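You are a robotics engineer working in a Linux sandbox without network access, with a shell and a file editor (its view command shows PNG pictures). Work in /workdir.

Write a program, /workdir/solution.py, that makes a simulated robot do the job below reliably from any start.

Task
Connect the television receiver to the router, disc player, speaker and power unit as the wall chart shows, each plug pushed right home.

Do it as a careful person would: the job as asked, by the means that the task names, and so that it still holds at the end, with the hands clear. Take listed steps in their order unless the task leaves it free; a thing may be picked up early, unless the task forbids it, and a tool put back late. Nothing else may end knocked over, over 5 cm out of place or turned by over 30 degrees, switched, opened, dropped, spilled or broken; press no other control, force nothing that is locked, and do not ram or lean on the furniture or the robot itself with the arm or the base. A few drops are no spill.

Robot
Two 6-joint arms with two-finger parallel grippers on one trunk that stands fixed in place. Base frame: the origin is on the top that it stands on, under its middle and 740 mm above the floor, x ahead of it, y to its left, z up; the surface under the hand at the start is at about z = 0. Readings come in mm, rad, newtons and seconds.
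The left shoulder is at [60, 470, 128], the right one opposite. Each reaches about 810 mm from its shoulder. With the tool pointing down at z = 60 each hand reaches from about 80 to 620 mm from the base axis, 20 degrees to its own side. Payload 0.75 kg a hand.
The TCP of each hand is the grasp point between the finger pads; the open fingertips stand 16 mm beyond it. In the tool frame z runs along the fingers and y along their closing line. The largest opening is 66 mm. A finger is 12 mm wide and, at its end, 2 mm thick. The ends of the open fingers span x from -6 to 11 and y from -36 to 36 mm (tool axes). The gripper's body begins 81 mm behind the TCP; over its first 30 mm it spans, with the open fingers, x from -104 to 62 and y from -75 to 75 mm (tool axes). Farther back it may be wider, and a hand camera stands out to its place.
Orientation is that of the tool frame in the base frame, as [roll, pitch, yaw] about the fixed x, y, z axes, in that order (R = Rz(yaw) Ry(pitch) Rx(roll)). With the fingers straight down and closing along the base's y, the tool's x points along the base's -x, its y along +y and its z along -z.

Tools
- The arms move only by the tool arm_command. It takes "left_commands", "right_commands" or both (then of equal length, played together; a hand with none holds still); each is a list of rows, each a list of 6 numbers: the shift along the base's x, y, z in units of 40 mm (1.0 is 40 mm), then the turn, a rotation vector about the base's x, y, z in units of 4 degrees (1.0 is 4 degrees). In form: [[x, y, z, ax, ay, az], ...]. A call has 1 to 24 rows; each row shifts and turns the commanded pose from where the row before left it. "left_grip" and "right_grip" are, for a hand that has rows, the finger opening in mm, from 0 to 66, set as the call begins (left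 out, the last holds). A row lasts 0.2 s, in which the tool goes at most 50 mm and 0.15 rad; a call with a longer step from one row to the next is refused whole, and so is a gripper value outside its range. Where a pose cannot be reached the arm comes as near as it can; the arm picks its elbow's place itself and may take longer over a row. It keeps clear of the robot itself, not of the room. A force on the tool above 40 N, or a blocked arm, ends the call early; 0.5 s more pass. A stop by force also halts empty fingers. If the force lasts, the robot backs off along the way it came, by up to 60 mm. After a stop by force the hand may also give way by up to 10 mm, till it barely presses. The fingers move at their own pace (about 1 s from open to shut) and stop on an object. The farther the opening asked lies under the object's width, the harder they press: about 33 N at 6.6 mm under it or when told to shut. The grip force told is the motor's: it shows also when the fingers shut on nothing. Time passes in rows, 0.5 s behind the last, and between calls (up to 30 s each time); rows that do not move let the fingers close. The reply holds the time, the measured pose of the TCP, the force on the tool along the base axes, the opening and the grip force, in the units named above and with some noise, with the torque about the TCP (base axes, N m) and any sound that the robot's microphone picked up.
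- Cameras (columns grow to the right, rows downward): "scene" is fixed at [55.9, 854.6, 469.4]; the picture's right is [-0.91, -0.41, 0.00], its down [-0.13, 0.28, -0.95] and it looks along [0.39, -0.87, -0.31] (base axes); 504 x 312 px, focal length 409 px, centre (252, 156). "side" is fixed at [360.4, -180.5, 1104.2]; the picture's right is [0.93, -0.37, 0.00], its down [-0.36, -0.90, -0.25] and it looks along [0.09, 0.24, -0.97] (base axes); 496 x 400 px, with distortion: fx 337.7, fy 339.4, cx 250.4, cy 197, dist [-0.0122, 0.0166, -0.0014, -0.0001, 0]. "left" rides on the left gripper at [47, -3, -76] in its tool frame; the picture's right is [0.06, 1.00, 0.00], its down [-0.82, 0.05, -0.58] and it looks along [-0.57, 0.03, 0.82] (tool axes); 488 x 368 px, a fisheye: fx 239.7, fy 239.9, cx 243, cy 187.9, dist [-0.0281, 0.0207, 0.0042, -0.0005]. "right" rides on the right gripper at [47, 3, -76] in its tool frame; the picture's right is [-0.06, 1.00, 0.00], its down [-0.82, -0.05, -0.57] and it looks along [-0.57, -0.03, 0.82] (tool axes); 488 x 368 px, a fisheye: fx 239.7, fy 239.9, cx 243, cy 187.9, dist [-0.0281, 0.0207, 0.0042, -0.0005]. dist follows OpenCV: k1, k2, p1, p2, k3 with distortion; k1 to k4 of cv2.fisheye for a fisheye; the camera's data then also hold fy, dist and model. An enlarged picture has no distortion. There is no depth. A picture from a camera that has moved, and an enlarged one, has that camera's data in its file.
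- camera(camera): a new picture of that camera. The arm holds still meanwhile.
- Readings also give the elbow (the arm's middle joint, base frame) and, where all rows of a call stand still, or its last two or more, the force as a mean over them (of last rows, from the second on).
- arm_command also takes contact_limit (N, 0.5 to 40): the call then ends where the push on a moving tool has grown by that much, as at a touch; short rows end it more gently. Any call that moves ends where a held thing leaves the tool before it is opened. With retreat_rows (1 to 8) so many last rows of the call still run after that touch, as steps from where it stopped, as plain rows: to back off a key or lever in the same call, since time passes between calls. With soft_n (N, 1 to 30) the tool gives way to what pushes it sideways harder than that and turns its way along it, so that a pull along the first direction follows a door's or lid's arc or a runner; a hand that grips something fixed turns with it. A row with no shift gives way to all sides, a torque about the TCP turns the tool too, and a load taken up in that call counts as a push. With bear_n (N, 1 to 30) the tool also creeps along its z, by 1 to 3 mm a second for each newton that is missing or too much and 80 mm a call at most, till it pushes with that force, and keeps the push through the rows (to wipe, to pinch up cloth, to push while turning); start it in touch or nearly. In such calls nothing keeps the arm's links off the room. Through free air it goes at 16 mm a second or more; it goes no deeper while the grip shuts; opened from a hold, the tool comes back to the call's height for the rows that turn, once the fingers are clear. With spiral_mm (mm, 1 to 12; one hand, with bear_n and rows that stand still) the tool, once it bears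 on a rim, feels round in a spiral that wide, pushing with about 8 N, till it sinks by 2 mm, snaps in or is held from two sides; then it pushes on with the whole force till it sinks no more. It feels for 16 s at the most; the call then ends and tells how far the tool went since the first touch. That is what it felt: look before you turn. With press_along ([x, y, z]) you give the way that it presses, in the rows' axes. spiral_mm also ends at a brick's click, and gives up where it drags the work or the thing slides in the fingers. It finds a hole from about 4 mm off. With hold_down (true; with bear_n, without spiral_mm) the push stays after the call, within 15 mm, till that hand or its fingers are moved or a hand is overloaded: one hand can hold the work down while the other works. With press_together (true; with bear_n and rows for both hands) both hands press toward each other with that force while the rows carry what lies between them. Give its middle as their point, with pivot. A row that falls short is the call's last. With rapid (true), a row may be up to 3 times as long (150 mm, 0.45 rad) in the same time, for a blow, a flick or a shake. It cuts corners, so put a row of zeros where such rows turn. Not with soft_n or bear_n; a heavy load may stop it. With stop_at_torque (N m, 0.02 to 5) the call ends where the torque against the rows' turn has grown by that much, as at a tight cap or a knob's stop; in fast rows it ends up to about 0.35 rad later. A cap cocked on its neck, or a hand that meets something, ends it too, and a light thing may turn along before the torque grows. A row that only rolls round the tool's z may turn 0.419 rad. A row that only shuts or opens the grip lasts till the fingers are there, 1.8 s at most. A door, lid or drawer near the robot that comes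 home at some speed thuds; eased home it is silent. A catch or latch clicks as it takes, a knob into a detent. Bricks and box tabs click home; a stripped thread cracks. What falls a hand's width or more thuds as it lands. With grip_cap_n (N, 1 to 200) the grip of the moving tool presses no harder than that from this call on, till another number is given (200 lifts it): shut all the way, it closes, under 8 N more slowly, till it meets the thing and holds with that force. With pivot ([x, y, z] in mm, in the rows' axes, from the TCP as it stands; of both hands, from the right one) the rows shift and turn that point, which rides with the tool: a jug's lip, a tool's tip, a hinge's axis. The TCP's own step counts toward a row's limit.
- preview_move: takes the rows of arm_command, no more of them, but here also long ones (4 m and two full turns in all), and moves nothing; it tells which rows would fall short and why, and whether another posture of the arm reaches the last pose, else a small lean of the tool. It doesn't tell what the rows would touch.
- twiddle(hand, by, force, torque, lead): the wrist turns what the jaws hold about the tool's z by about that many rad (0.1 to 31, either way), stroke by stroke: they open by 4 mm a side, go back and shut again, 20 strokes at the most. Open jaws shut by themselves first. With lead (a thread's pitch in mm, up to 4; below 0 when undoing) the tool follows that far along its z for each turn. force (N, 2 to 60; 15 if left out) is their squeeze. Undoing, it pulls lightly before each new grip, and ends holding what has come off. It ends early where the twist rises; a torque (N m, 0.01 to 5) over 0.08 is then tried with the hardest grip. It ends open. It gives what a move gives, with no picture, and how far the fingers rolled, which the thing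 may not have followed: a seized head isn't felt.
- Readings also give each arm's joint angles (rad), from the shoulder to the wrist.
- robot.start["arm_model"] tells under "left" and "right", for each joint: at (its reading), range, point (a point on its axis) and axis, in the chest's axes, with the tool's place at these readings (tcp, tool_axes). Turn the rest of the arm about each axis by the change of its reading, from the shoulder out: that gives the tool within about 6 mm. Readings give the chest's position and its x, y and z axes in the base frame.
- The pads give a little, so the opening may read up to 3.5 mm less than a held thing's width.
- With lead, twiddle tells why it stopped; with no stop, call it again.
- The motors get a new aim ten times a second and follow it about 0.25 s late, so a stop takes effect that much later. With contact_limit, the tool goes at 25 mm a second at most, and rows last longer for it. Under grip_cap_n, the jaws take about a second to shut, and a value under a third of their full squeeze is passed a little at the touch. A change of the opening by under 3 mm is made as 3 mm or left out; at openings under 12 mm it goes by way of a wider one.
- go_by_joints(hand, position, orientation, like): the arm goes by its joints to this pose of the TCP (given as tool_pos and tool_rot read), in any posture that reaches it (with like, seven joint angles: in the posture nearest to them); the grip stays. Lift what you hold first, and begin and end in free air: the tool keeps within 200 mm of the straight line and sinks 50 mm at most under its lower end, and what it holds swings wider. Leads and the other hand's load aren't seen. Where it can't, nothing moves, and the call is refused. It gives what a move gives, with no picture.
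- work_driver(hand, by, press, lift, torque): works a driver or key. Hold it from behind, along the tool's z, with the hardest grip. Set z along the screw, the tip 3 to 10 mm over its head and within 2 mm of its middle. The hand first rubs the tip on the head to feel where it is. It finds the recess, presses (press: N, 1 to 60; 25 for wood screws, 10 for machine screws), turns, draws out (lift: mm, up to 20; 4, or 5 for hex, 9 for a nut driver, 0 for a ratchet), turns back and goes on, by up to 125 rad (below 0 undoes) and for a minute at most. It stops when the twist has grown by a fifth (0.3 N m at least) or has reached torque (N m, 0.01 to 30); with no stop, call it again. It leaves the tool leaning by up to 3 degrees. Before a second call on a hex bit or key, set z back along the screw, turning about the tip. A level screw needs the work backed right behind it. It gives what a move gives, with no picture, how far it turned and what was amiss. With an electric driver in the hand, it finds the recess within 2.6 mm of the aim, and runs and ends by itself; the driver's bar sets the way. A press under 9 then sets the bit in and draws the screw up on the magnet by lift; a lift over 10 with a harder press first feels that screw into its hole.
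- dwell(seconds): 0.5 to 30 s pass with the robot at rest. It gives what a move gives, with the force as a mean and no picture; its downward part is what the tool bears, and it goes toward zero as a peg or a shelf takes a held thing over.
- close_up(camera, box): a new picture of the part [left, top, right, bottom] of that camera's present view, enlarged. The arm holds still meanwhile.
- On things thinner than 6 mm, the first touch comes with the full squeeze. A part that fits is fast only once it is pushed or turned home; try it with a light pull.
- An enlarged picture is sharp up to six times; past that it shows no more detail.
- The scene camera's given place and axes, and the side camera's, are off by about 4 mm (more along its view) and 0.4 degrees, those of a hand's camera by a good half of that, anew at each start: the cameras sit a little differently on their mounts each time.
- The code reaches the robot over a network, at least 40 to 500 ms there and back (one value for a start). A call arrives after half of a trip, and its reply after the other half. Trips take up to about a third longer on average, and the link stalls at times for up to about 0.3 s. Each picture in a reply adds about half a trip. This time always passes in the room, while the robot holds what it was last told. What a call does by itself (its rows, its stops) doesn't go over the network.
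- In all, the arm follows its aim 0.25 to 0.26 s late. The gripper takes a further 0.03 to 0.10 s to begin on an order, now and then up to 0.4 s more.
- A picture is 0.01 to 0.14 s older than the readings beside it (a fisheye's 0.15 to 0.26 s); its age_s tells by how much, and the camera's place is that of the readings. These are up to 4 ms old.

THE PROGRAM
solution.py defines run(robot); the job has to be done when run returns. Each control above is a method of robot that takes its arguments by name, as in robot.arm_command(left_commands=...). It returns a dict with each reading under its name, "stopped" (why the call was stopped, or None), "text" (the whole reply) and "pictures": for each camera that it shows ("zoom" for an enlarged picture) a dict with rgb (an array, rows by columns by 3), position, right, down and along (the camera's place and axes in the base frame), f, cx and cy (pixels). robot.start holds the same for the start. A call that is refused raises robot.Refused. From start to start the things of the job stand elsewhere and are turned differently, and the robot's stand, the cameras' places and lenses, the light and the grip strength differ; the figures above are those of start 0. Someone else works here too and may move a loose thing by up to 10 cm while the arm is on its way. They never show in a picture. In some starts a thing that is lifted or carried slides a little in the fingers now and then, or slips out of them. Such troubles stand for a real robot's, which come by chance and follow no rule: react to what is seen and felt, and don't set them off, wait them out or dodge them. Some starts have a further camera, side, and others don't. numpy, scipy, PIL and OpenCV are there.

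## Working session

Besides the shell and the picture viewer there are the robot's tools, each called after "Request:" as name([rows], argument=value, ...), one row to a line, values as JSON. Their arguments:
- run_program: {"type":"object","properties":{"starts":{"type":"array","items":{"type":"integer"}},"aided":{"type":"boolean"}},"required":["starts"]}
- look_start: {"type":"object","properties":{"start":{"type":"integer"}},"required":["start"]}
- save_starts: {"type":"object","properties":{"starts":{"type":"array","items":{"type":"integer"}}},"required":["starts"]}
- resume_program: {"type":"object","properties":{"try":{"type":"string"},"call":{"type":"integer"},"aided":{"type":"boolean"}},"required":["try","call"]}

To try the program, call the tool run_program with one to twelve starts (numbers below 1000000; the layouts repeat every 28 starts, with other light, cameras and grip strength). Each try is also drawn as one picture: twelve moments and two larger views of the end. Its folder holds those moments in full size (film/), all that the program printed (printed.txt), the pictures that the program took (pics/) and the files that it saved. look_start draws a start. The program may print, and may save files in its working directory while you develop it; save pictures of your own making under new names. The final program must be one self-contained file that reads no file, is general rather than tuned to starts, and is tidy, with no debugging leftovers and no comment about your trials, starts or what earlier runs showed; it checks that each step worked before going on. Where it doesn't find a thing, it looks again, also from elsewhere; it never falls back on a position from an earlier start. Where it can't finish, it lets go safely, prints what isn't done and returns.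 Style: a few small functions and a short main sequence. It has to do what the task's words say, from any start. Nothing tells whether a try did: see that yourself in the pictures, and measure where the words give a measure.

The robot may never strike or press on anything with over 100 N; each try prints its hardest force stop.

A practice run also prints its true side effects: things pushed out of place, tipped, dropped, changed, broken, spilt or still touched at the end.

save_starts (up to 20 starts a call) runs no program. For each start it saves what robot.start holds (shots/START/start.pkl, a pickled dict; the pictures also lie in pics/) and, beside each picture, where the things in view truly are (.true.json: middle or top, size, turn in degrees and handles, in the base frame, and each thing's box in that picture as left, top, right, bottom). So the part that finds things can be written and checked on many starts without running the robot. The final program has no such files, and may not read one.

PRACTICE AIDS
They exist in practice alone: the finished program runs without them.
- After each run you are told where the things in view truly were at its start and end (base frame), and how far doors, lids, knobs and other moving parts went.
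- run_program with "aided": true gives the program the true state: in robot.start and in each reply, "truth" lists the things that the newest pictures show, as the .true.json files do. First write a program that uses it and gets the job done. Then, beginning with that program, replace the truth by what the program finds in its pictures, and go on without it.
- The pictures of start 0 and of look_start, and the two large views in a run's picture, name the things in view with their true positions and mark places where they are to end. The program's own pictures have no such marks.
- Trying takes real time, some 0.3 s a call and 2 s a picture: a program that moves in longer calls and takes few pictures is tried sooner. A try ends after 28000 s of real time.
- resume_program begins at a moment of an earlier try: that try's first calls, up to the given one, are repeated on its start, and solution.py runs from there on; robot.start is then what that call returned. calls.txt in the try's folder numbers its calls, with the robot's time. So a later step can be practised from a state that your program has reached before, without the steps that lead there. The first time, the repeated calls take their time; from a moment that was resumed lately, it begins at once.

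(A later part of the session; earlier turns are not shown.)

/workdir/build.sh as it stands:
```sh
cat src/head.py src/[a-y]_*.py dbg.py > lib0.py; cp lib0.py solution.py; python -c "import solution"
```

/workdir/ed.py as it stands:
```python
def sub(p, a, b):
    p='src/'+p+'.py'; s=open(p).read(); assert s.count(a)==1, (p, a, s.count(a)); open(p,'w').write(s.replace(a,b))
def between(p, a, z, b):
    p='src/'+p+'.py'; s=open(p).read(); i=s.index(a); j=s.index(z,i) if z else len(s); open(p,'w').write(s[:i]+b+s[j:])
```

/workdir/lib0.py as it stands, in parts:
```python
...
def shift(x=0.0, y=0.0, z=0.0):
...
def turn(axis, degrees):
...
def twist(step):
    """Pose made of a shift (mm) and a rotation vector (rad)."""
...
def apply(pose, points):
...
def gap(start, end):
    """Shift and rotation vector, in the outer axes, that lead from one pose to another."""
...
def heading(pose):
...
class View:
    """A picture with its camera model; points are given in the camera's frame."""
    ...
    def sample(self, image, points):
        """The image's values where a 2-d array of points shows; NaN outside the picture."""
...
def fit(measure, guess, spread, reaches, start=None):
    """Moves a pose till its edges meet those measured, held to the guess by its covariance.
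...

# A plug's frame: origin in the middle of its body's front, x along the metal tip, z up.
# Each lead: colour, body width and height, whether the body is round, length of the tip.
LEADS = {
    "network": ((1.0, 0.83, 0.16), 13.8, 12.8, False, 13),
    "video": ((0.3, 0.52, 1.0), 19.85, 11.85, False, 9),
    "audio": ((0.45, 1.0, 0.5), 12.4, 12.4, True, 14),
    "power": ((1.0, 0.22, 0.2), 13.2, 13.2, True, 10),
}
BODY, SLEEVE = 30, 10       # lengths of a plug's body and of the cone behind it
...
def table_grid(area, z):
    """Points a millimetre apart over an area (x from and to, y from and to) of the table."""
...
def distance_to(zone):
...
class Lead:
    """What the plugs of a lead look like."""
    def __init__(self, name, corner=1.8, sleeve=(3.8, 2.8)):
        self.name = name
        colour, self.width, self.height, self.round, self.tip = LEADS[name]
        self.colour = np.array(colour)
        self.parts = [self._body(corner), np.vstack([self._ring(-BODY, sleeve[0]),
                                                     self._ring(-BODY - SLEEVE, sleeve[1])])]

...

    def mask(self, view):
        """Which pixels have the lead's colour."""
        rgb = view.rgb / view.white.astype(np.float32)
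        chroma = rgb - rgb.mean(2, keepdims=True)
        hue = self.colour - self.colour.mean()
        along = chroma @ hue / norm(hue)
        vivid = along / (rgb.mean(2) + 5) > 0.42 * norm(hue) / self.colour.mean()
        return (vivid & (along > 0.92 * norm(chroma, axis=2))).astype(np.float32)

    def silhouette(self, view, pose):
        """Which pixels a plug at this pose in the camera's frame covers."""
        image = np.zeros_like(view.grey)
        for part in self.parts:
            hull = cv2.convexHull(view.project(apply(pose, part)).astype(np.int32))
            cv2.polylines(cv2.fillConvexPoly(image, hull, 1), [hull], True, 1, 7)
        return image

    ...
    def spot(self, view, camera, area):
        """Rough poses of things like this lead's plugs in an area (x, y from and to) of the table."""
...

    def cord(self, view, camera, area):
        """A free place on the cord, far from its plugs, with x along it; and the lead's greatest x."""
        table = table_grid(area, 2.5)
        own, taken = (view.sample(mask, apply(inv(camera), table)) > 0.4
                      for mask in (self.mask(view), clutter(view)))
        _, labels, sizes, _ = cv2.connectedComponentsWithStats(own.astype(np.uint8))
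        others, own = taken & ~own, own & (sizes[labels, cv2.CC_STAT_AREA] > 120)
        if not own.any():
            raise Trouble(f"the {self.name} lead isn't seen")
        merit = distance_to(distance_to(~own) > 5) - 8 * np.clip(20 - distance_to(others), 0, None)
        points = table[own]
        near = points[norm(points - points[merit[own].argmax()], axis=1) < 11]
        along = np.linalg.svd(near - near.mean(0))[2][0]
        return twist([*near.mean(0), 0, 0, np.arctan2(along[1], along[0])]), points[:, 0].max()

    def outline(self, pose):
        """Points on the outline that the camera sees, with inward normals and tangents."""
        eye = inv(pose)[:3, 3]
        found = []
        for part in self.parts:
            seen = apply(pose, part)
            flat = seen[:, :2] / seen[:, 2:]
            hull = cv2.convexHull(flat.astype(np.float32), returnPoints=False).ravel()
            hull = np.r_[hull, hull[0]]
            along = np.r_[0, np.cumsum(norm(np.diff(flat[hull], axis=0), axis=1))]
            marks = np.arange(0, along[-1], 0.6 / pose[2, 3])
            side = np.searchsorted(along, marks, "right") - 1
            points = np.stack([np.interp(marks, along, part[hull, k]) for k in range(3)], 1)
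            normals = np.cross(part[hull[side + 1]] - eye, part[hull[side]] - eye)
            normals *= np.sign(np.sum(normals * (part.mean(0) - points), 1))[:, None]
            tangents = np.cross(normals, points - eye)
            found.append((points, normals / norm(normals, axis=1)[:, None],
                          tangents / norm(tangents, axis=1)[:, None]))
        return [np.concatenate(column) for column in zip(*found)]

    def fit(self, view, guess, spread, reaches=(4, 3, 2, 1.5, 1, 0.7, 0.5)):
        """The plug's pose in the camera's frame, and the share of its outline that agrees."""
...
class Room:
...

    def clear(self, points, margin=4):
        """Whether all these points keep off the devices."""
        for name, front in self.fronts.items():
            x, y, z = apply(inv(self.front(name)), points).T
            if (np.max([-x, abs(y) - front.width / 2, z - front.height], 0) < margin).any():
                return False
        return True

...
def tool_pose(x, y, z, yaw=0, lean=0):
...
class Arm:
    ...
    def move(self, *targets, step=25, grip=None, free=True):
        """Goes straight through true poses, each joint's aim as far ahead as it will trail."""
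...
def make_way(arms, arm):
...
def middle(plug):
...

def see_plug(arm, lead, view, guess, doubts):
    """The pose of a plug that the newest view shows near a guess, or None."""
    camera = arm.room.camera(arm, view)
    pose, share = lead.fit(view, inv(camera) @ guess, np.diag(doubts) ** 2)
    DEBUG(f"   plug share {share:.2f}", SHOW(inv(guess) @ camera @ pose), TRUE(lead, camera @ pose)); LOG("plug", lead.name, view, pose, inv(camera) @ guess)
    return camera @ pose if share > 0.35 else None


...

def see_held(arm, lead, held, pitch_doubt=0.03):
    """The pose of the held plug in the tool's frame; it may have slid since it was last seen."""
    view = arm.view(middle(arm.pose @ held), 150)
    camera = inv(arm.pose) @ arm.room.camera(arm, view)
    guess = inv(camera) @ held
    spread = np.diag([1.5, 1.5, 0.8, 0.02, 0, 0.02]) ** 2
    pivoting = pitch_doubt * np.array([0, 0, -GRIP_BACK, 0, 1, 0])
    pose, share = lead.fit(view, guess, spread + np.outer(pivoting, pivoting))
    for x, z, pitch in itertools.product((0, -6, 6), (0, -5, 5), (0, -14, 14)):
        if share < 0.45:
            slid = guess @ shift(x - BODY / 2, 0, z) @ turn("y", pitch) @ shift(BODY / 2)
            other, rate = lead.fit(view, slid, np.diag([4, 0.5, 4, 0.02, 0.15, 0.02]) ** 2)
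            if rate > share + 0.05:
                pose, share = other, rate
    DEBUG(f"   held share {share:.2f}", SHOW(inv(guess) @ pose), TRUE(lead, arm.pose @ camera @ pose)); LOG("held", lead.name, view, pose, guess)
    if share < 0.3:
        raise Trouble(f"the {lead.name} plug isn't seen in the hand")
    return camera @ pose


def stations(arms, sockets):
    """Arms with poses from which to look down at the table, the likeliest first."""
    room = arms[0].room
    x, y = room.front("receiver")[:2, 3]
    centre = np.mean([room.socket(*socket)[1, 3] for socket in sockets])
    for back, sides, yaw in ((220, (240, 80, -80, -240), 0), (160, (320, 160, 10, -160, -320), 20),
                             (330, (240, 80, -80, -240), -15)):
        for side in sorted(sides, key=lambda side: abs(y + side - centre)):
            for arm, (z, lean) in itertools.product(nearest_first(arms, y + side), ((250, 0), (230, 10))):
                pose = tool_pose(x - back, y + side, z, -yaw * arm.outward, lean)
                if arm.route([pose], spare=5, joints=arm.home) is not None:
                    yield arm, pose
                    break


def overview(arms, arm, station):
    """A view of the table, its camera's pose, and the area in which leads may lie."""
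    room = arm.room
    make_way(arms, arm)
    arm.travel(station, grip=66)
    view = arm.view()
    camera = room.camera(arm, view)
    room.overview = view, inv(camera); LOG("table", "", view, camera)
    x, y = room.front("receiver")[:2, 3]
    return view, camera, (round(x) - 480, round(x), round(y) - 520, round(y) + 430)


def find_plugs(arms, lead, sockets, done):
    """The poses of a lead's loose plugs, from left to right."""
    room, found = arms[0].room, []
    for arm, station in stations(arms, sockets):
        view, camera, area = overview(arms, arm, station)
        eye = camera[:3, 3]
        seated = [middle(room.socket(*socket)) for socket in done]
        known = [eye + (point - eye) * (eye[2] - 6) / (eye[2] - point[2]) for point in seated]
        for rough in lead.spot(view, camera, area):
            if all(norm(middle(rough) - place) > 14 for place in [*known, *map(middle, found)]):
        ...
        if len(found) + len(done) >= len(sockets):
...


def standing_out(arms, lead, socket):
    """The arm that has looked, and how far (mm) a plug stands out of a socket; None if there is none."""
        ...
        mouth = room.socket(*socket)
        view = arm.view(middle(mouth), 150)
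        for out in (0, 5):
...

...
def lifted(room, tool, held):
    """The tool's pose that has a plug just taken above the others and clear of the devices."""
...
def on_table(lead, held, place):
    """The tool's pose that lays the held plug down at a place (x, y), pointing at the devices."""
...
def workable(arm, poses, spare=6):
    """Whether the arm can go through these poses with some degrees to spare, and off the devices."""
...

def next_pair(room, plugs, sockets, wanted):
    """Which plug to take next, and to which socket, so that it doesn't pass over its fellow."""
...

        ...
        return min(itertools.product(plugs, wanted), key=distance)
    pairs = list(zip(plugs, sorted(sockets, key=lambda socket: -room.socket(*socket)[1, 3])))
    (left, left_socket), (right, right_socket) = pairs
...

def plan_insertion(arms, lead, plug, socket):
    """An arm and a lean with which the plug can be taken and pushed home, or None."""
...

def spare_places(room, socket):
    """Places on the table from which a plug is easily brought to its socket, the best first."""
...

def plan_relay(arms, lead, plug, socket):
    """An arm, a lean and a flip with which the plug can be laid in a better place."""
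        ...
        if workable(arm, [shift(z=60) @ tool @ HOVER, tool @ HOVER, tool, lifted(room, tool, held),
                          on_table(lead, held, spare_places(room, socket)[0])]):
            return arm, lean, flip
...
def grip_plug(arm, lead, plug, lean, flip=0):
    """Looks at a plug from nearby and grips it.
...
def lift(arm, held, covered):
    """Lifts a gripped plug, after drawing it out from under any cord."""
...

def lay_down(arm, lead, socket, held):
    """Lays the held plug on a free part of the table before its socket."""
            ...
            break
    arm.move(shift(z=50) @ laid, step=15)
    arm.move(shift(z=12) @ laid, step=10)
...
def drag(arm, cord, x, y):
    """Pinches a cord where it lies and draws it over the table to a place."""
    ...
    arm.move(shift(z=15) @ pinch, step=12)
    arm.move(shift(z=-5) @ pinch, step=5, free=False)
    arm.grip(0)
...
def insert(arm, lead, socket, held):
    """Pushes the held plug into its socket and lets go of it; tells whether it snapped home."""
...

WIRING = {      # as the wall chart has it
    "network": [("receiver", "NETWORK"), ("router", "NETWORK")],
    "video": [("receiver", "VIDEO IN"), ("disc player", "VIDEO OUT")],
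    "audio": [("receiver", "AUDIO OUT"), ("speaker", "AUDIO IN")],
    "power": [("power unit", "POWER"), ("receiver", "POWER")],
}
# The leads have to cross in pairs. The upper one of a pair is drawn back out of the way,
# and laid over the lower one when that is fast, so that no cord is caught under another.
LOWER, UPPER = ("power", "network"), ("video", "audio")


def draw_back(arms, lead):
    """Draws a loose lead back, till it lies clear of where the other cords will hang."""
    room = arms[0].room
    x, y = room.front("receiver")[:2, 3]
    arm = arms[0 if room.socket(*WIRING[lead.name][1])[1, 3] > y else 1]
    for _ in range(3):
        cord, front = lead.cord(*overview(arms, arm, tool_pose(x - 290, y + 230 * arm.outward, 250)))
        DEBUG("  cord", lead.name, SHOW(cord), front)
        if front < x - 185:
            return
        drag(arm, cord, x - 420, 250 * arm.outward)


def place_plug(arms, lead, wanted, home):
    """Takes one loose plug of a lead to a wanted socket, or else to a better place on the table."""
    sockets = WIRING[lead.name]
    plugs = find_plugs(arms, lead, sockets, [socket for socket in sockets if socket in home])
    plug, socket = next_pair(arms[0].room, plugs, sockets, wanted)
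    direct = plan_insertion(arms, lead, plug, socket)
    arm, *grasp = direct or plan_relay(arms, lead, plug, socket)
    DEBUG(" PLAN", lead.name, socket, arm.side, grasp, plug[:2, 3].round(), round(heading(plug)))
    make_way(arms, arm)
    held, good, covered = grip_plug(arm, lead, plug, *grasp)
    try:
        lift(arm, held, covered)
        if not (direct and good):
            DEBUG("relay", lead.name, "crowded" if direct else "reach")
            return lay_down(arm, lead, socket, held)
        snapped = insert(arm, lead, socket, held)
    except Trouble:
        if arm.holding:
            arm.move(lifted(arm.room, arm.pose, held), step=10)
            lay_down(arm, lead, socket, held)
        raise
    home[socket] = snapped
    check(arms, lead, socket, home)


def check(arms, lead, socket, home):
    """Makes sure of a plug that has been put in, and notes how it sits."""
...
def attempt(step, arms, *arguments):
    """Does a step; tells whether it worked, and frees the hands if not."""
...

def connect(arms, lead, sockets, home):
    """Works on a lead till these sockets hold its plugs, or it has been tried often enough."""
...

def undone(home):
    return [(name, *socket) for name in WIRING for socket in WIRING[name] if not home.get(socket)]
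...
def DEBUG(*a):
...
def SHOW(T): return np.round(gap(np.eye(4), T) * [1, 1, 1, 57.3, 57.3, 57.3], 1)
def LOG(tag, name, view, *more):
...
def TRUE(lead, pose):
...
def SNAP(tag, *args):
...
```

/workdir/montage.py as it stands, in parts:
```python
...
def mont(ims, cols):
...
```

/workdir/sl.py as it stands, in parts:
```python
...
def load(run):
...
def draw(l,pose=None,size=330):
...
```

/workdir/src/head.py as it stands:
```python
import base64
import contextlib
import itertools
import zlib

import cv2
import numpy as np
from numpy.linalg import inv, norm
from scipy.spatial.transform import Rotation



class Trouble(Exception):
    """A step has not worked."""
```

```bash
cd /workdir; cp -r src src_v035; cat > /tmp/e.py <<'E'
from ed import *
sub('d_plugs','''# A plug's frame: origin''','''WIRING = {      # as the wall chart has it
    "network": [("receiver", "NETWORK"), ("router", "NETWORK")],
    "video": [("receiver", "VIDEO IN"), ("disc player", "VIDEO OUT")],
    "audio": [("receiver", "AUDIO OUT"), ("speaker", "AUDIO IN")],
    "power": [("power unit", "POWER"), ("receiver", "POWER")],
}
# The leads have to cross in pairs. The upper one of a pair is drawn back out of the way,
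# and laid over the lower one when that is fast, so that no cord is caught under another.
LOWER, UPPER = ("power", "network"), ("video", "audio")

# A plug's frame: origin''')
sub('d_plugs','''        self.name = name
        colour,''','''        self.name, self.sockets = name, WIRING[name]
        colour,''')
between('d_plugs','    def mask(self, view):','    def silhouette','''    def mask(self, view, faint=False):
        """Which pixels have the lead's colour, if wanted even as faintly as a distant cord."""
        rgb = view.rgb / view.white.astype(np.float32)
        chroma = rgb - rgb.mean(2, keepdims=True)
        hue = self.colour - self.colour.mean()
        along = chroma @ hue / norm(hue)
        least = 0.09 * np.percentile(view.grey, 80) if faint else 0.42 * (rgb.mean(2) + 5)
        vivid = along > least * norm(hue) / self.colour.mean()
        return (vivid & (along > 0.92 * norm(chroma, axis=2))).astype(np.float32)

''')
between('d_plugs','    def cord(self','    def outline','''    def cord(self, view, camera, area):
        """A free place on the bend of the cord, with x along it; and the lead's greatest x."""
        table = table_grid(area, 2.5)
        own, plugs, others = (view.sample(mask, apply(inv(camera), table)) > 0.4 for mask in (
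            self.mask(view, True), self.mask(view), self.others(view)))
        _, labels, sizes, _ = cv2.connectedComponentsWithStats(own.astype(np.uint8))
        own &= sizes[labels, cv2.CC_STAT_AREA] > 200
        if not own.any():
            raise Trouble(f"the {self.name} lead isn't seen")
        merit = (0.7 * distance_to(distance_to(~plugs) > 3.5) - table[..., 0]
                 - 8 * np.clip(20 - distance_to(others), 0, None))
        points = table[own]
        near = points[norm(points - points[merit[own].argmax()], axis=1) < 13]
        along = np.linalg.svd(near - near.mean(0))[2][0]
        return twist([*near.mean(0), 0, 0, np.arctan2(along[1], along[0])]), points[:, 0].max()

    def others(self, view):
        """Which pixels of a view from afar show the other leads."""
        return np.max([Lead(name).mask(view, True) for name in LEADS if name != self.name], 0)

''')
between('g_look','def see_plug(arm','def see_held','''def see_plug(arm, lead, view, guesses, doubts):
    """The pose of a plug that the newest view shows near one of these guesses, or None."""
    camera = arm.room.camera(arm, view)
    pose, share = max((lead.fit(view, inv(camera) @ guess, np.diag(doubts) ** 2) for guess in guesses),
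                      key=lambda result: result[1])
    DEBUG(f"   plug share {share:.2f}", SHOW(inv(guesses[0]) @ camera @ pose), TRUE(lead, camera @ pose)); LOG("plug", lead.name, view, pose, inv(camera) @ guesses[0])
    return camera @ pose if share > 0.35 else None


def see_plug_near(arm, lead, view, guess):
    """The pose of a plug that lies on the table at a guess or near it."""
    area = np.round(np.repeat(middle(guess)[:2], 2) + [-60, 60, -60, 60])
    near = [rough for rough in lead.spot(view, arm.room.camera(arm, view), area)
            if norm(gap(guess, rough) * [1, 1, 0, 0, 0, 50]) < 28]
    plug = see_plug(arm, lead, view, [guess, *near], [4, 4, 1.5, 0.05, 0.05, 0.07])
    if plug is None:
        raise Trouble(f"the {lead.name} plug isn't where it was seen")
    return plug


''')
sub('g_look','''    return view, camera, (round(x) - 480,''','''    return view, camera, (round(x) - 520,''')
between('g_look','def find_plugs','def standing_out','''def find_plugs(arms, lead, done):
    """The poses of a lead's loose plugs, from left to right."""
    room, found, count = arms[0].room, [], len(lead.sockets) - len(done)
    for arm, station in stations(arms, lead):
        view, camera, area = overview(arms, arm, station)
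        eye = camera[:3, 3]
        seated = [middle(room.socket(*socket)) for socket in done]
        known = [eye + (point - eye) * (eye[2] - 6) / (eye[2] - point[2]) for point in seated]
        for rough in lead.spot(view, camera, area):
            if all(norm(middle(rough) - place) > 14 for place in [*known, *map(middle, found)]):
                plug = see_plug(arm, lead, arm.view(middle(rough), 80), [rough], [4, 4, 1, 0.03, 0.03, 0.12])
                found += [] if plug is None else [plug]
        if len(found) >= count:
            break
    if not found:
        raise Trouble(f"no loose {lead.name} plug is seen")
    return sorted(found[:count], key=lambda plug: -plug[1, 3])


''')
between('g_look','        view = arm.view(middle(mouth), 150)',None,'''        guesses = [mouth @ shift(-out) @ turn("z", yaw) for out in (0, 5) for yaw in (0, -5, 5)]
        plug = see_plug(arm, lead, arm.view(middle(mouth), 150), guesses, [4, 0.25, 0.1, 0.03, 0.05, 0.05])
        if plug is not None:
            return arm, -(inv(mouth) @ plug)[0, 3]
    return arm, None
''')
sub('g_look','def stations(arms, sockets):','def stations(arms, lead):')
sub('g_look','''    centre = np.mean([room.socket(*socket)[1, 3] for socket in sockets])
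''','')
sub('g_look','abs(y + side - centre)','abs(y + side - room.between(lead)[1])')
sub('e_room','''    def clear(self''','''    def between(self, lead):
        """The point midway between a lead's sockets."""
        return np.mean([self.socket(*socket)[:3, 3] for socket in lead.sockets], 0)

    def clear(self''')
sub('h_plan','def next_pair(room, plugs, sockets, wanted):','def next_pair(room, lead, plugs, wanted):')
sub('h_plan','sorted(sockets, key','sorted(lead.sockets, key')
between('h_plan','def spare_places','def plan_relay','''def spare_places(room, lead):
    """Places on the table from which a plug is easily brought to its socket, the best first."""
    x, y = room.front("receiver")[0, 3], np.clip(room.between(lead)[1], -230, 230)
    return [(x - back, y + aside) for back in ((195, 225, 165) if lead.name in UPPER else (130, 165, 200))
            for aside in (0, 25, -25, 50, -50, 75, -75)]


''')
sub('h_plan','def plan_relay(arms, lead, plug, socket):','def plan_relay(arms, lead, plug):')
sub('h_plan','spare_places(room, socket)[0]','spare_places(room, lead)[0]')
between('i_hand','def lay_down','    arm.move(shift(z=50) @ laid, step=15)','''def lay_down(arm, lead, held):
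    """Lays the held plug on a free part of the table before its sockets."""
    view, to_camera = arm.room.overview
    taken, places, costs = np.maximum(lead.others(view), lead.mask(view)), spare_places(arm.room, lead), []
    patch = table_grid((-50, 50, -50, 50), 3)
    nearness = np.clip(1 - norm(patch, axis=2) / 50, 0, 1)
    for rank, (x, y) in enumerate(places):
        seen = view.sample(taken, apply(to_camera @ shift(x - BODY / 2, y), patch))
        costs.append((np.nan_to_num(seen, nan=0.2) * nearness).max() + 0.01 * rank)
    DEBUG("  places", np.round(costs, 2))
    for rank in np.argsort(costs):
        laid = on_table(lead, held, places[rank])
        if workable(arm, [shift(z=50) @ laid, laid], 4):
            break
''')
sub('i_hand','''    arm.move(shift(z=-5) @ pinch, step=5, free=False)''','''    arm.move(shift(z=-1) @ pinch, step=4, free=False)''')
between('j_job','WIRING = {','def check','''def draw_back(arms, lead):
    """Draws a loose lead back, till it lies clear of where the other cords will hang."""
    room = arms[0].room
    x, y = room.front("receiver")[:2, 3]
    arm = arms[0 if room.between(lead)[1] > y else 1]
    berth = x - 430, arm.outward * np.clip(230 + y * arm.outward, 200, 290)
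    for _ in range(3):
        cord, front = lead.cord(*overview(arms, arm, tool_pose(x - 340, berth[1], 250)))
        DEBUG("  cord", lead.name, SHOW(cord), front)
        if front < x - 185 and cord[0, 3] < berth[0] + 40 and abs(cord[1, 3] - berth[1]) < 70:
            return
        drag(arm, cord, *berth)


def place_plug(arms, lead, wanted, home):
    """Takes one loose plug of a lead to a wanted socket, or else to a better place on the table."""
    plugs = find_plugs(arms, lead, [socket for socket in lead.sockets if socket in home])
    plug, socket = next_pair(arms[0].room, lead, plugs, wanted)
    direct = plan_insertion(arms, lead, plug, socket)
    arm, *grasp = direct or plan_relay(arms, lead, plug)
    DEBUG(" PLAN", lead.name, socket, arm.side, grasp, plug[:2, 3].round(), round(heading(plug)))
    make_way(arms, arm)
    held, good, covered = grip_plug(arm, lead, plug, *grasp)
    try:
        lift(arm, held, covered)
        if not (direct and good):
            DEBUG("relay", lead.name, "crowded" if direct else "reach")
            return lay_down(arm, lead, held)
        snapped = insert(arm, lead, socket, held)
    except Trouble:
        if arm.holding:
            arm.move(lifted(arm.room, arm.pose, held), step=10)
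            lay_down(arm, lead, held)
        raise
    home[socket] = snapped
    check(arms, lead, socket, home)


''')
between('j_job','def connect','def undone','''def connect(arms, lead, home):
    """Works on a lead till both its sockets hold a plug, or it has been tried often enough."""
    failures = 0
    for _ in range(9):
        wanted = [socket for socket in lead.sockets if socket not in home]
        SNAP("connect", lead.name, home)
        if not wanted or failures == 3:
            return
        if not attempt(place_plug, arms, lead, wanted, home):
            failures += 1
            for socket in wanted:
                attempt(find_again, arms, socket)


def work(arms, home):
    """Connects what is still loose, then looks at every plug once more."""
    leads = {name: Lead(name) for name in LEADS}
    for group in (LOWER, UPPER):
        for name in UPPER:
            if not home.keys() & WIRING[name]:
                attempt(draw_back, arms, leads[name])
        for name in group:
            connect(arms, leads[name], home)
    for socket in sorted(home, key=lambda socket: arms[0].room.socket(*socket)[1, 3]):
        attempt(check, arms, next(lead for lead in leads.values() if socket in lead.sockets), socket, home)


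''')
E
python /tmp/e.py 2>&1 || (cp /tmp/e.py e_tmp.py; python e_tmp.py); sh build.sh; cat > t5.py <<'E'
from sl import *
ims=[]
for run,calls in (('35_32',(21,49,130)),('35_39',(21,50,83)),('35_41',(21,)),('34_36',None),('34_46',None),('34_47',None),('33_1',None),('33_6',None)):
    L=[l for l in load(run) if l[0]=='table']
    L=[l for l in L if l[3] in calls] if calls else L[:1]
    for l in L:
        v=View(l[2]); cam=l[4]; S=.5; y1=cam[1,3]+300
        xs,ys=np.meshgrid(np.arange(520,60,-1/S),np.arange(y1,y1-600,-1/S),indexing='ij')
        P=apply(inv(cam),np.stack([xs,ys,0*xs+3],-1))
        out=np.zeros((*xs.shape,3),np.uint8)+30
        for n in LEADS:
            ld=Lead(n); out[np.nan_to_num(v.sample(ld.mask(v,True),P))>0.4]=(ld.colour[::-1]*255).astype(np.uint8)
        for n in UPPER:
            try: c,f=Lead(n).cord(v,cam,(0,499,-600,450))
            except Trouble: continue
            a,b=[(int((y1-p[1])*S),int((520-p[0])*S)) for p in apply(c,[[-20,0,0],[20,0,0]])]
            cv2.line(out,a,b,(255,0,255),1); cv2.line(out,(0,int((520-f)*S)),(30,int((520-f)*S)),tuple(map(int,Lead(n).colour[::-1]*255)),1)
        ims.append(out)
cv2.imwrite('v/a.png',mont(ims[:12],4))
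E
python t5.py
```

```text
(no output)
```

View /workdir/v/a.png

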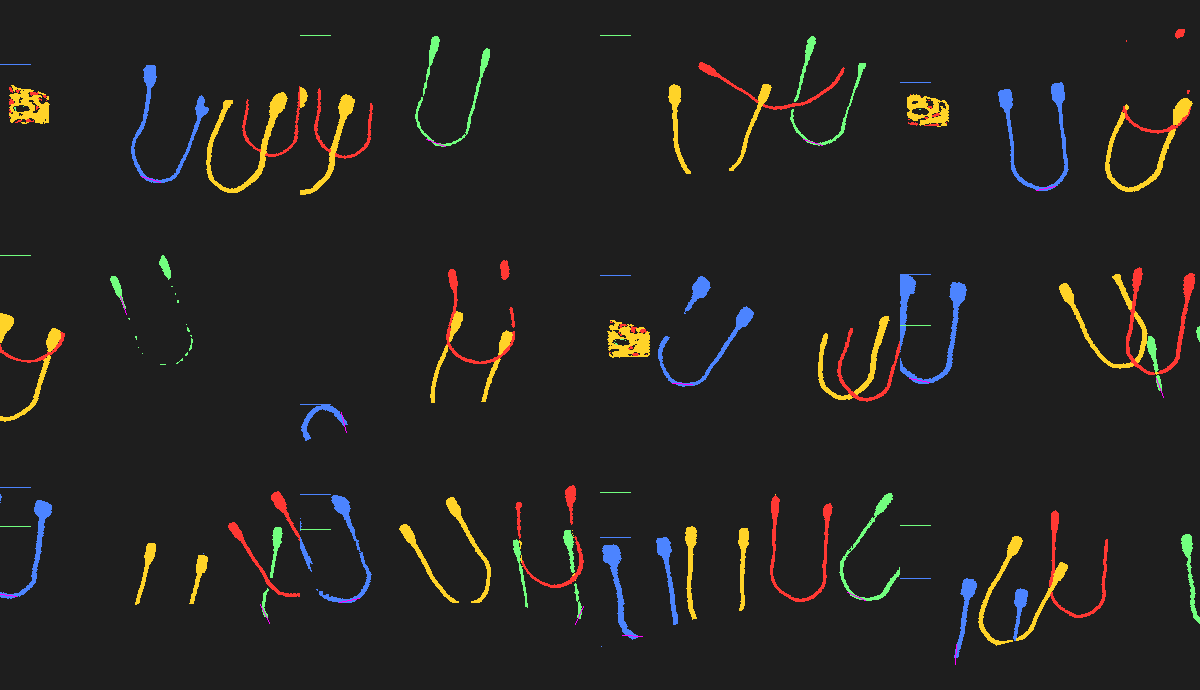

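```bash
cd /workdir; python - <<'E'
from ed import *
sub('d_plugs','least = 0.09 *','least = 0.055 *')
sub('d_plugs','(along > 0.92 * norm(chroma, axis=2))','(along > (0.87 if faint else 0.92) * norm(chroma, axis=2))')
E
sh build.sh; python t5.py
```

```text
(no output)
```

View /workdir/v/a.png

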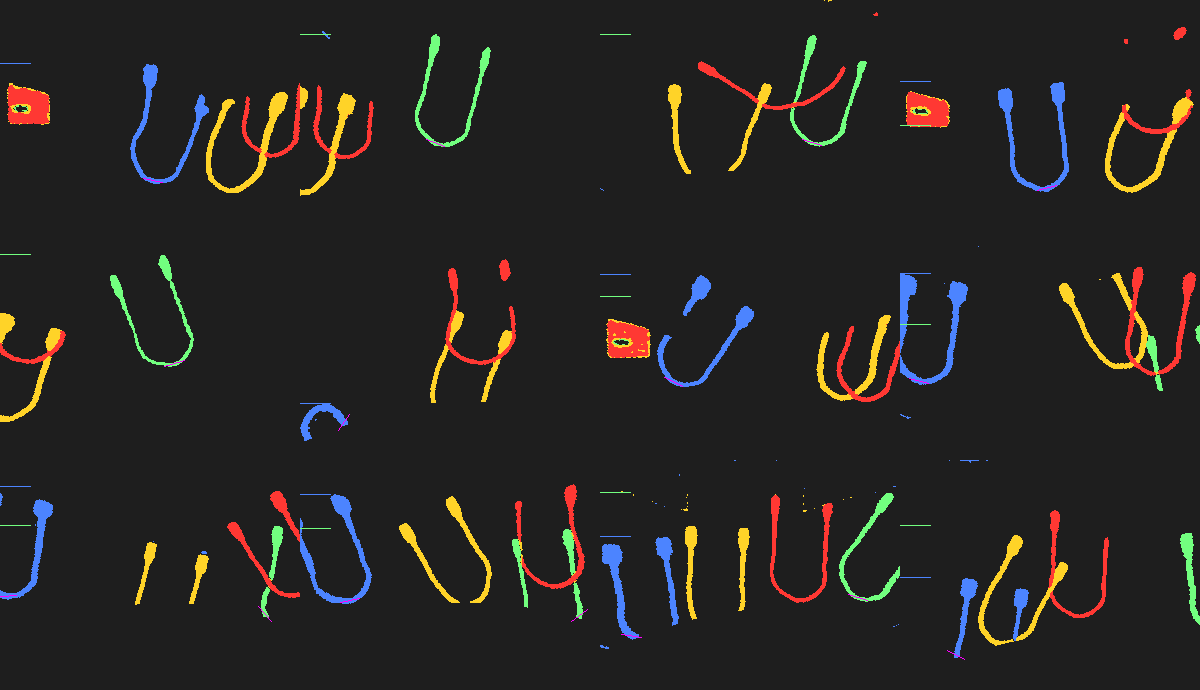

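```bash
cd /workdir; python - <<'E'
from ed import *
between('d_plugs','        along = chroma @ hue / norm(hue)','    def silhouette','''        along = chroma @ hue / norm(hue)
        share = along * self.colour.mean() / norm(hue)
        if faint:
            vivid = (share > 0.055 * np.percentile(view.grey, 80)) & (share > cv2.dilate(share, np.ones((5, 5))) / 2)
        else:
            vivid = share > 0.42 * (rgb.mean(2) + 5)
        return (vivid & (along > (0.87 if faint else 0.92) * norm(chroma, axis=2))).astype(np.float32)

''')
between('d_plugs','        _, labels, sizes, _ =','        points = table[own]','''        plugs = distance_to(~plugs) > 3.5
        _, labels, boxes, _ = cv2.connectedComponentsWithStats(own.astype(np.uint8))
        own &= (norm(boxes[labels, 2:4], axis=2) > 60) | np.isin(labels, labels[plugs])
        if not own.any():
            raise Trouble(f"the {self.name} lead isn't seen")
        merit = 0.7 * distance_to(plugs) - table[..., 0] - 8 * np.clip(20 - distance_to(others), 0, None)
''')
sub('d_plugs','axis=1) < 13]','axis=1) < 16]')
E
sh build.sh; python t5.py
```

```text
(no output)
```

Request:
run_program(starts=[32,39,41,6], aided=true)

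```text
start 32: the program ran to its end; ended at 854 s after 462 calls; force stops 0; side effects: none; picture: runs/036_start32/film.png
truly, at the start (base frame, mm): network lead middle [207.0, -43.0, 4.0]; network plug middle [326.0, -28.0, 7.0], turned -111.0 degrees; network plug middle [311.0, -123.0, 7.0], turned -108.0 degrees; video lead middle [227.0, 111.0, 3.0]; video plug middle [365.0, 132.0, 6.0], turned -93.0 degrees; video plug middle [305.0, 26.0, 6.0], turned -107.0 degrees; audio lead middle [305.0, -318.0, 3.0]; audio plug middle [430.0, -295.0, 6.0], turned -104.0 degrees; audio plug middle [406.0, -396.0, 6.0], turned -104.0 degrees; power lead middle [279.0, -115.0, 3.0]; power plug middle [396.0, -69.0, 7.0], turned -93.0 degrees; power plug middle [390.0, -173.0, 7.0], turned -93.0 degrees; speaker middle [574.0, -292.0, 85.0], turned -90.0 degrees; disc player middle [574.0, 138.0, 43.0], turned -90.0 degrees; receiver middle [574.0, -95.0, 45.0], turned -90.0 degrees; router middle [574.0, 262.0, 80.0], turned -90.0 degrees
truly, at the end (base frame, mm): network lead middle [389.0, 133.0, 21.0]; network plug middle [486.0, 261.0, 45.0], turned -90.0 degrees; network plug middle [486.0, 17.0, 45.0], turned -90.0 degrees; video lead middle [377.0, 12.0, 23.0]; video plug middle [484.0, 97.0, 45.0], turned -90.0 degrees; video plug middle [484.0, -73.0, 45.0], turned -90.0 degrees; audio lead middle [377.0, -204.0, 22.0]; audio plug middle [486.0, -117.0, 45.0], turned -90.0 degrees; audio plug middle [486.0, -292.0, 45.0], turned -90.0 degrees; power lead middle [384.0, -278.0, 21.0]; power plug middle [484.0, -207.0, 45.0], turned -90.0 degrees; power plug middle [482.0, -396.0, 45.0], turned -94.0 degrees; copper-ended battery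 middle [295.0, 375.0, 13.0], turned -90.0 degrees; copper-ended battery middle [340.0, 375.0, 13.0], turned -90.0 degrees; battery rest middle [355.0, 375.0, 9.0], turned -90.0 degrees; battery lid middle [405.0, 375.0, 18.0], turned -90.0 degrees
troubles 0 relays 1 calls 462 cpu 37

start 39: the program ran to its end; ended at 729 s after 460 calls; force stops 0; side effects: none; picture: runs/036_start39/film.png
truly, at the start (base frame, mm): network lead middle [214.0, 60.0, 3.0]; network plug middle [340.0, 68.0, 7.0], turned -111.0 degrees; network plug middle [304.0, -29.0, 7.0], turned -111.0 degrees; video lead middle [215.0, 254.0, 3.0]; video plug middle [322.0, 320.0, 6.0], turned -83.0 degrees; video plug middle [334.0, 217.0, 6.0], turned -83.0 degrees; audio lead middle [322.0, -241.0, 3.0]; audio plug middle [411.0, -150.0, 6.0], turned -69.0 degrees; audio plug middle [449.0, -247.0, 6.0], turned -69.0 degrees; power lead middle [321.0, 18.0, 7.0]; power plug middle [424.0, 76.0, 7.0], turned -81.0 degrees; power plug middle [440.0, -27.0, 7.0], turned -81.0 degrees; speaker middle [574.0, -192.0, 85.0], turned -90.0 degrees; disc player middle [574.0, 238.0, 43.0], turned -90.0 degrees; receiver middle [574.0, 5.0, 45.0], turned -90.0 degrees; router middle [550.0, 368.0, 80.0], turned -92.0 degrees
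truly, at the end (base frame, mm): network lead middle [389.0, 239.0, 30.0]; network plug middle [486.0, 118.0, 45.0], turned 90.0 degrees; network plug middle [485.0, 370.0, 45.0], turned -92.0 degrees; video lead middle [376.0, 111.0, 22.0]; video plug middle [483.0, 197.0, 45.0], turned -90.0 degrees; video plug middle [484.0, 28.0, 45.0], turned -90.0 degrees; audio lead middle [377.0, -104.0, 23.0]; audio plug middle [487.0, -18.0, 45.0], turned -90.0 degrees; audio plug middle [485.0, -192.0, 45.0], turned -89.0 degrees; power lead middle [379.0, -185.0, 22.0]; power plug middle [484.0, -108.0, 45.0], turned -89.0 degrees; power plug middle [483.0, -282.0, 45.0], turned -91.0 degrees; copper-ended battery middle [295.0, 475.0, 13.0], turned -90.0 degrees; copper-ended battery middle [340.0, 475.0, 13.0], turned -90.0 degrees; battery rest middle [355.0, 475.0, 9.0], turned -90.0 degrees; battery lid middle [405.0, 475.0, 18.0], turned -90.0 degrees
troubles 0 relays 0 calls 460 cpu 36

start 41: the program ran to its end; ended at 963 s after 474 calls; force stops 0; side effects: none; picture: runs/036_start41/film.png
truly, at the start (base frame, mm): network lead middle [251.0, -9.0, 3.0]; network plug middle [376.0, 13.0, 7.0], turned -104.0 degrees; network plug middle [351.0, -88.0, 7.0], turned -104.0 degrees; video lead middle [280.0, 303.0, 3.0]; video plug middle [403.0, 279.0, 6.0], turned -125.0 degrees; video plug middle [343.0, 194.0, 6.0], turned -125.0 degrees; audio lead middle [291.0, -353.0, 3.0]; audio plug middle [384.0, -265.0, 6.0], turned -71.0 degrees; audio plug middle [418.0, -364.0, 6.0], turned -71.0 degrees; power lead middle [246.0, -52.0, 4.0]; power plug middle [370.0, -36.0, 7.0], turned -108.0 degrees; power plug middle [339.0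, -136.0, 7.0], turned -107.0 degrees; disc player middle [574.0, 188.0, 43.0], turned -90.0 degrees; speaker middle [574.0, -242.0, 85.0], turned -90.0 degrees; receiver middle [574.0, -45.0, 45.0], turned -90.0 degrees; router middle [574.0, 312.0, 80.0], turned -90.0 degrees
truly, at the end (base frame, mm): network lead middle [388.0, 190.0, 22.0]; network plug middle [486.0, 311.0, 45.0], turned -90.0 degrees; network plug middle [486.0, 68.0, 45.0], turned -90.0 degrees; video lead middle [376.0, 62.0, 22.0]; video plug middle [483.0, 147.0, 45.0], turned -90.0 degrees; video plug middle [484.0, -22.0, 45.0], turned -90.0 degrees; audio lead middle [377.0, -153.0, 23.0]; audio plug middle [487.0, -67.0, 45.0], turned -90.0 degrees; audio plug middle [486.0, -242.0, 45.0], turned -90.0 degrees; power lead middle [377.0, -247.0, 22.0]; power plug middle [484.0, -158.0, 45.0], turned -90.0 degrees; power plug middle [483.0, -337.0, 45.0], turned -92.0 degrees; copper-ended battery middle [295.0, 425.0, 13.0], turned -90.0 degrees; copper-ended battery middle [340.0, 425.0, 13.0], turned -90.0 degrees; battery rest middle [355.0, 425.0, 9.0], turned -90.0 degrees; battery lid middle [405.0, 425.0, 18.0], turned -90.0 degrees
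troubles 0 relays 0 calls 474 cpu 35

start 6: the program ran to its end; ended at 1645 s after 989 calls; force stops 0; side effects: none; picture: runs/036_start6/film.png
truly, at the start (base frame, mm): network lead middle [230.0, 104.0, 3.0]; network plug middle [357.0, 94.0, 7.0], turned -118.0 degrees; network plug middle [306.0, 4.0, 7.0], turned -118.0 degrees; video lead middle [149.0, 152.0, 4.0]; video plug middle [270.0, 185.0, 6.0], turned -101.0 degrees; video plug middle [252.0, 82.0, 6.0], turned -98.0 degrees; audio lead middle [259.0, -314.0, 3.0]; audio plug middle [366.0, -245.0, 6.0], turned -81.0 degrees; audio plug middle [383.0, -347.0, 6.0], turned -81.0 degrees; power lead middle [289.0, -31.0, 3.0]; power plug middle [405.0, 17.0, 7.0], turned -92.0 degrees; power plug middle [401.0, -87.0, 7.0], turned -92.0 degrees; speaker middle [524.0, -242.0, 85.0], turned -90.0 degrees; disc player middle [524.0, 188.0, 43.0], turned -90.0 degrees; receiver middle [524.0, -45.0, 45.0], turned -90.0 degrees; router middle [524.0, 319.0, 80.0], turned -88.0 degrees
truly, at the end (base frame, mm): network lead middle [386.0, 128.0, 25.0]; network plug middle [435.0, 314.0, 45.0], turned -83.0 degrees; network plug middle [378.0, -89.0, 20.0], turned -179.0 degrees; video lead middle [327.0, 60.0, 22.0]; video plug middle [434.0, 148.0, 45.0], turned -90.0 degrees; video plug middle [434.0, -23.0, 45.0], turned -90.0 degrees; audio lead middle [327.0, -154.0, 23.0]; audio plug middle [437.0, -68.0, 45.0], turned -90.0 degrees; audio plug middle [436.0, -242.0, 45.0], turned -90.0 degrees; power lead middle [383.0, -175.0, 26.0]; power plug middle [434.0, -157.0, 45.0], turned -93.0 degrees; power plug middle [434.0, -328.0, 45.0], turned -99.0 degrees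; copper-ended battery middle [290.0, 425.0, 13.0], turned -90.0 degrees; copper-ended battery middle [245.0, 425.0, 13.0], turned -90.0 degrees; battery lid middle [355.0, 425.0, 18.0], turned -90.0 degrees; battery rest middle [305.0, 425.0, 9.0], turned -90.0 degrees
not done: the network plug isn't home in NETWORK of the receiver
not done: the power plug isn't home in POWER of the power unit
troubles 20 relays 1 calls 989 cpu 170
```

```bash
cd /workdir; python sm.py 36_6 | cut -c1-330; python sm.py 36_39 | grep net; python maps.py 36_6:0:330
```

```text
== 036_start6
52 pow>pow r45 @409,-93,-3 11.8 F9:7 F3:9S out0.5
95 pow>rec r40 @339,-8,68 11.8 F9:3 F18:9S out-0.1
146 net>rou l40 @372,93,15 12.9 F9:12S out0.3 [208 trouble: there is no way to grip the network plug] [234 trouble: there is no way to grip the network plug] [262 trouble: there is no way to grip the network plug] [267 trouble: the left arm can't reach [ -44. -123.   86.]] [275 trouble: there is no way to grip the video plug] [2
306 aud>rec r40 @206,-249,-9 10.6 F7:9 F18:14S out0.1
353 aud>spe r45 @194,-350,-99 10.9 F9:12 F9:14S out0.9 outNone out1.9 out0.8 out0.5 out-1.0 [493 trouble: no loose power plug is seen] [529 trouble: no loose power plug is seen] [567 trouble: no loose power plug is seen] [608 trouble: there is no way to grip the network plug] [634 trouble: there is no way to grip the network plu
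681 vid>rec l40 @240,184,16 18.8 F9:4 F15:9S out1.5
729 vid>dis l20,180 @131,224,120 18.8 [740 relay video reach]
751 vid>dis l40 @241,124,51 18.8 F9:6 F15:10S out-0.1 out0.3 out1.2 out0.9 out1.1 out1.2 out0.1 [850 trouble: no loose power plug is seen] [887 trouble: no loose power plug is seen] [925 trouble: no loose power plug is seen] [939 trouble: there is no way to grip the network plug] [952 trouble: there is no way to grip the network
141 net>rou l34 @314,-45,-22 12.9 COVERED F7:30 F6:14S out0.8
197 net>rec l40 @323,86,-74 12.9 F9:7 F12:12S out0.3
```

View /workdir/v/a.png

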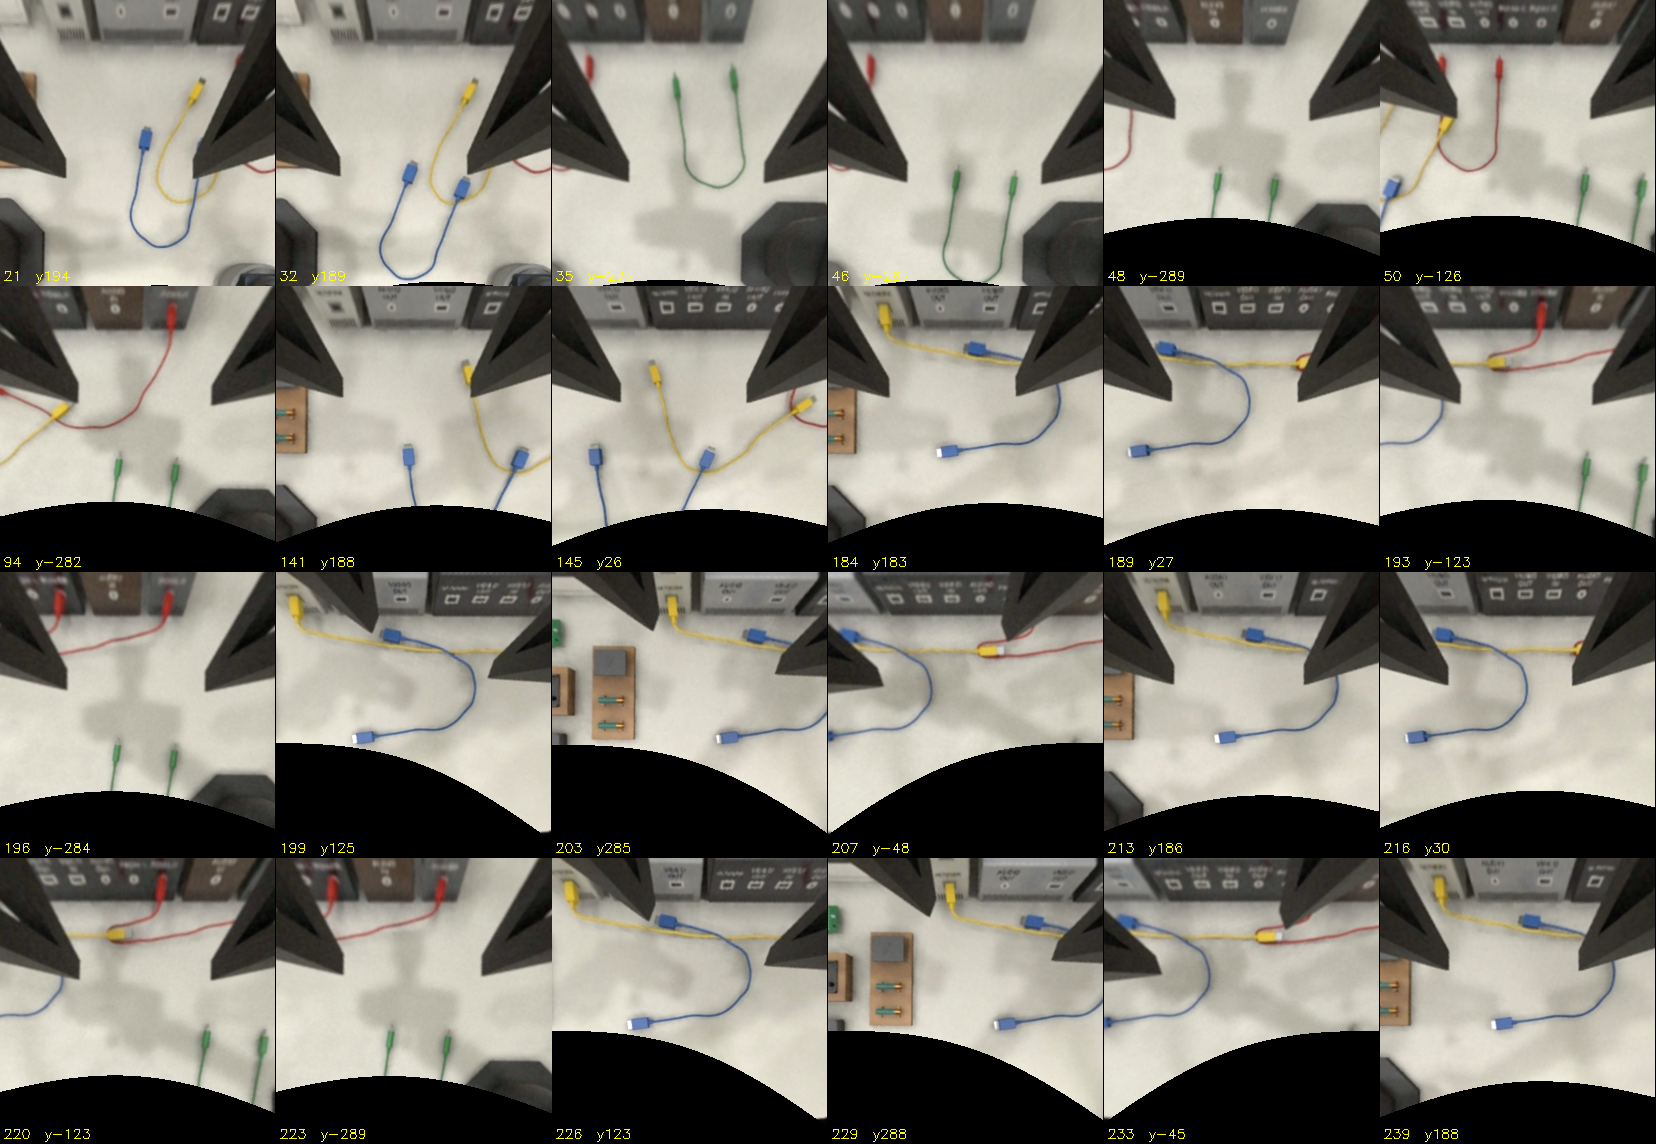

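```bash
cd /workdir; grep -n "plug share\|held share" runs/036_start39/trace.txt | awk -F: '{print $2}' | awk '$1>135 && $1<240' | sed -e 's/  */ /g' | cut -c1-170; python - <<'E'
from sl import *
L=load('36_39')
ims=[draw(l,size=300) for l in L if l[0] in('plug','held') and 135<l[3]<240 and l[1]=='network']
cv2.imwrite('v/a.png',mont(ims[:15],5))
E
```

```text
 136 plug share 0.71 [-0.2 0. 0. -0.4 -0.8 0.8] | true-est [2.7 1.3 1.2] yaw 0 tilt 90 vs 89 at [484.0, -108.0, 45.0] [38.0, 52.0]
 140 plug share 0.74 [-4.8 0.8 -0.5 0.7 0.6 3.6] | true-est [1.7 0.2 0.9] yaw 0 tilt 90 vs 91 at [353.0, -74.0, 7.0] [0.0, 13.0]
 141 plug share 0.80 [-2.8 -0.3 -0.2 0.8 2.2 -1.7] | true-est [ 2.2 -0.6 0.3] yaw 2 tilt 90 vs 92 at [304.0, -41.0, 7.0] [0.0, 13.0]
 144 plug share 0.75 [-2.5 -1.3 -1.3 -0.7 -0.6 1.6] | true-est [5.2 0. 1.6] yaw 0 tilt 90 vs 92 at [304.0, -41.0, 7.0] [0.0, 13.0]
 157 held share 0.63 [-0.9 -0. -1. -0. -0.6 -0.1] | true-est [1.6 0.4 0.2] yaw 0 tilt 97 vs 84 at [396.0, 395.0, 111.0] [101.0, 121.0]
 160 held share 0.61 [ 0.4 0. 0. 0.1 -0.3 0.2] | true-est [1.8 0.9 0.6] yaw -0 tilt 91 vs 90 at [439.0, 370.0, 45.0] [38.0, 52.0]
 185 held share 0.56 [ 0. 0.6 0.1 -0.1 -1.2 0.4] | true-est [0.8 0.2 0.6] yaw 0 tilt 92 vs 88 at [480.0, 370.0, 44.0] [36.0, 52.0]
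 193 plug share 0.75 [-0.8 -0.1 0. 0.2 -0.5 0.1] | true-est [0.5 0.3 0.1] yaw 0 tilt 92 vs 90 at [485.0, 370.0, 44.0] [37.0, 52.0]
 196 plug share 0.80 [-2.5 -2.1 -0.1 -0.9 -0.5 -3.7] | true-est [ 1.5 -0.5 0.9] yaw 180 tilt 92 vs 89 at [321.0, 98.0, 7.0] [0.0, 14.0]
 197 plug share 0.09 [-2.5 -0. 0.1 0.1 0.2 -1.9] | true-est [-10. -16.6 37.4] yaw 180 tilt 92 vs 90 at [485.0, 370.0, 44.0] [37.0, 52.0]
 200 plug share 0.74 [ 0.2 0.6 0.3 0.8 -0.6 0.1] | true-est [ 1. -0.5 0.7] yaw 180 tilt 92 vs 89 at [321.0, 98.0, 7.0] [0.0, 14.0]
 211 held share 0.62 [-1.6 -0.1 -0.3 0.1 -0. -0.7] | true-est [3.6 0.6 0.8] yaw 180 tilt 93 vs 87 at [418.0, 133.0, 105.0] [97.0, 113.0]
 214 held share 0.58 [-0.2 0.2 -0.2 0. -0.1 0.2] | true-est [4.1 0.5 0.9] yaw -180 tilt 91 vs 90 at [462.0, 116.0, 42.0] [35.0, 49.0]
 229 held share 0.60 [ 0.4 0.3 0.4 0. -0.3 0.5] | true-est [3.5 0.7 0.5] yaw -180 tilt 91 vs 90 at [481.0, 117.0, 45.0] [38.0, 52.0]
```

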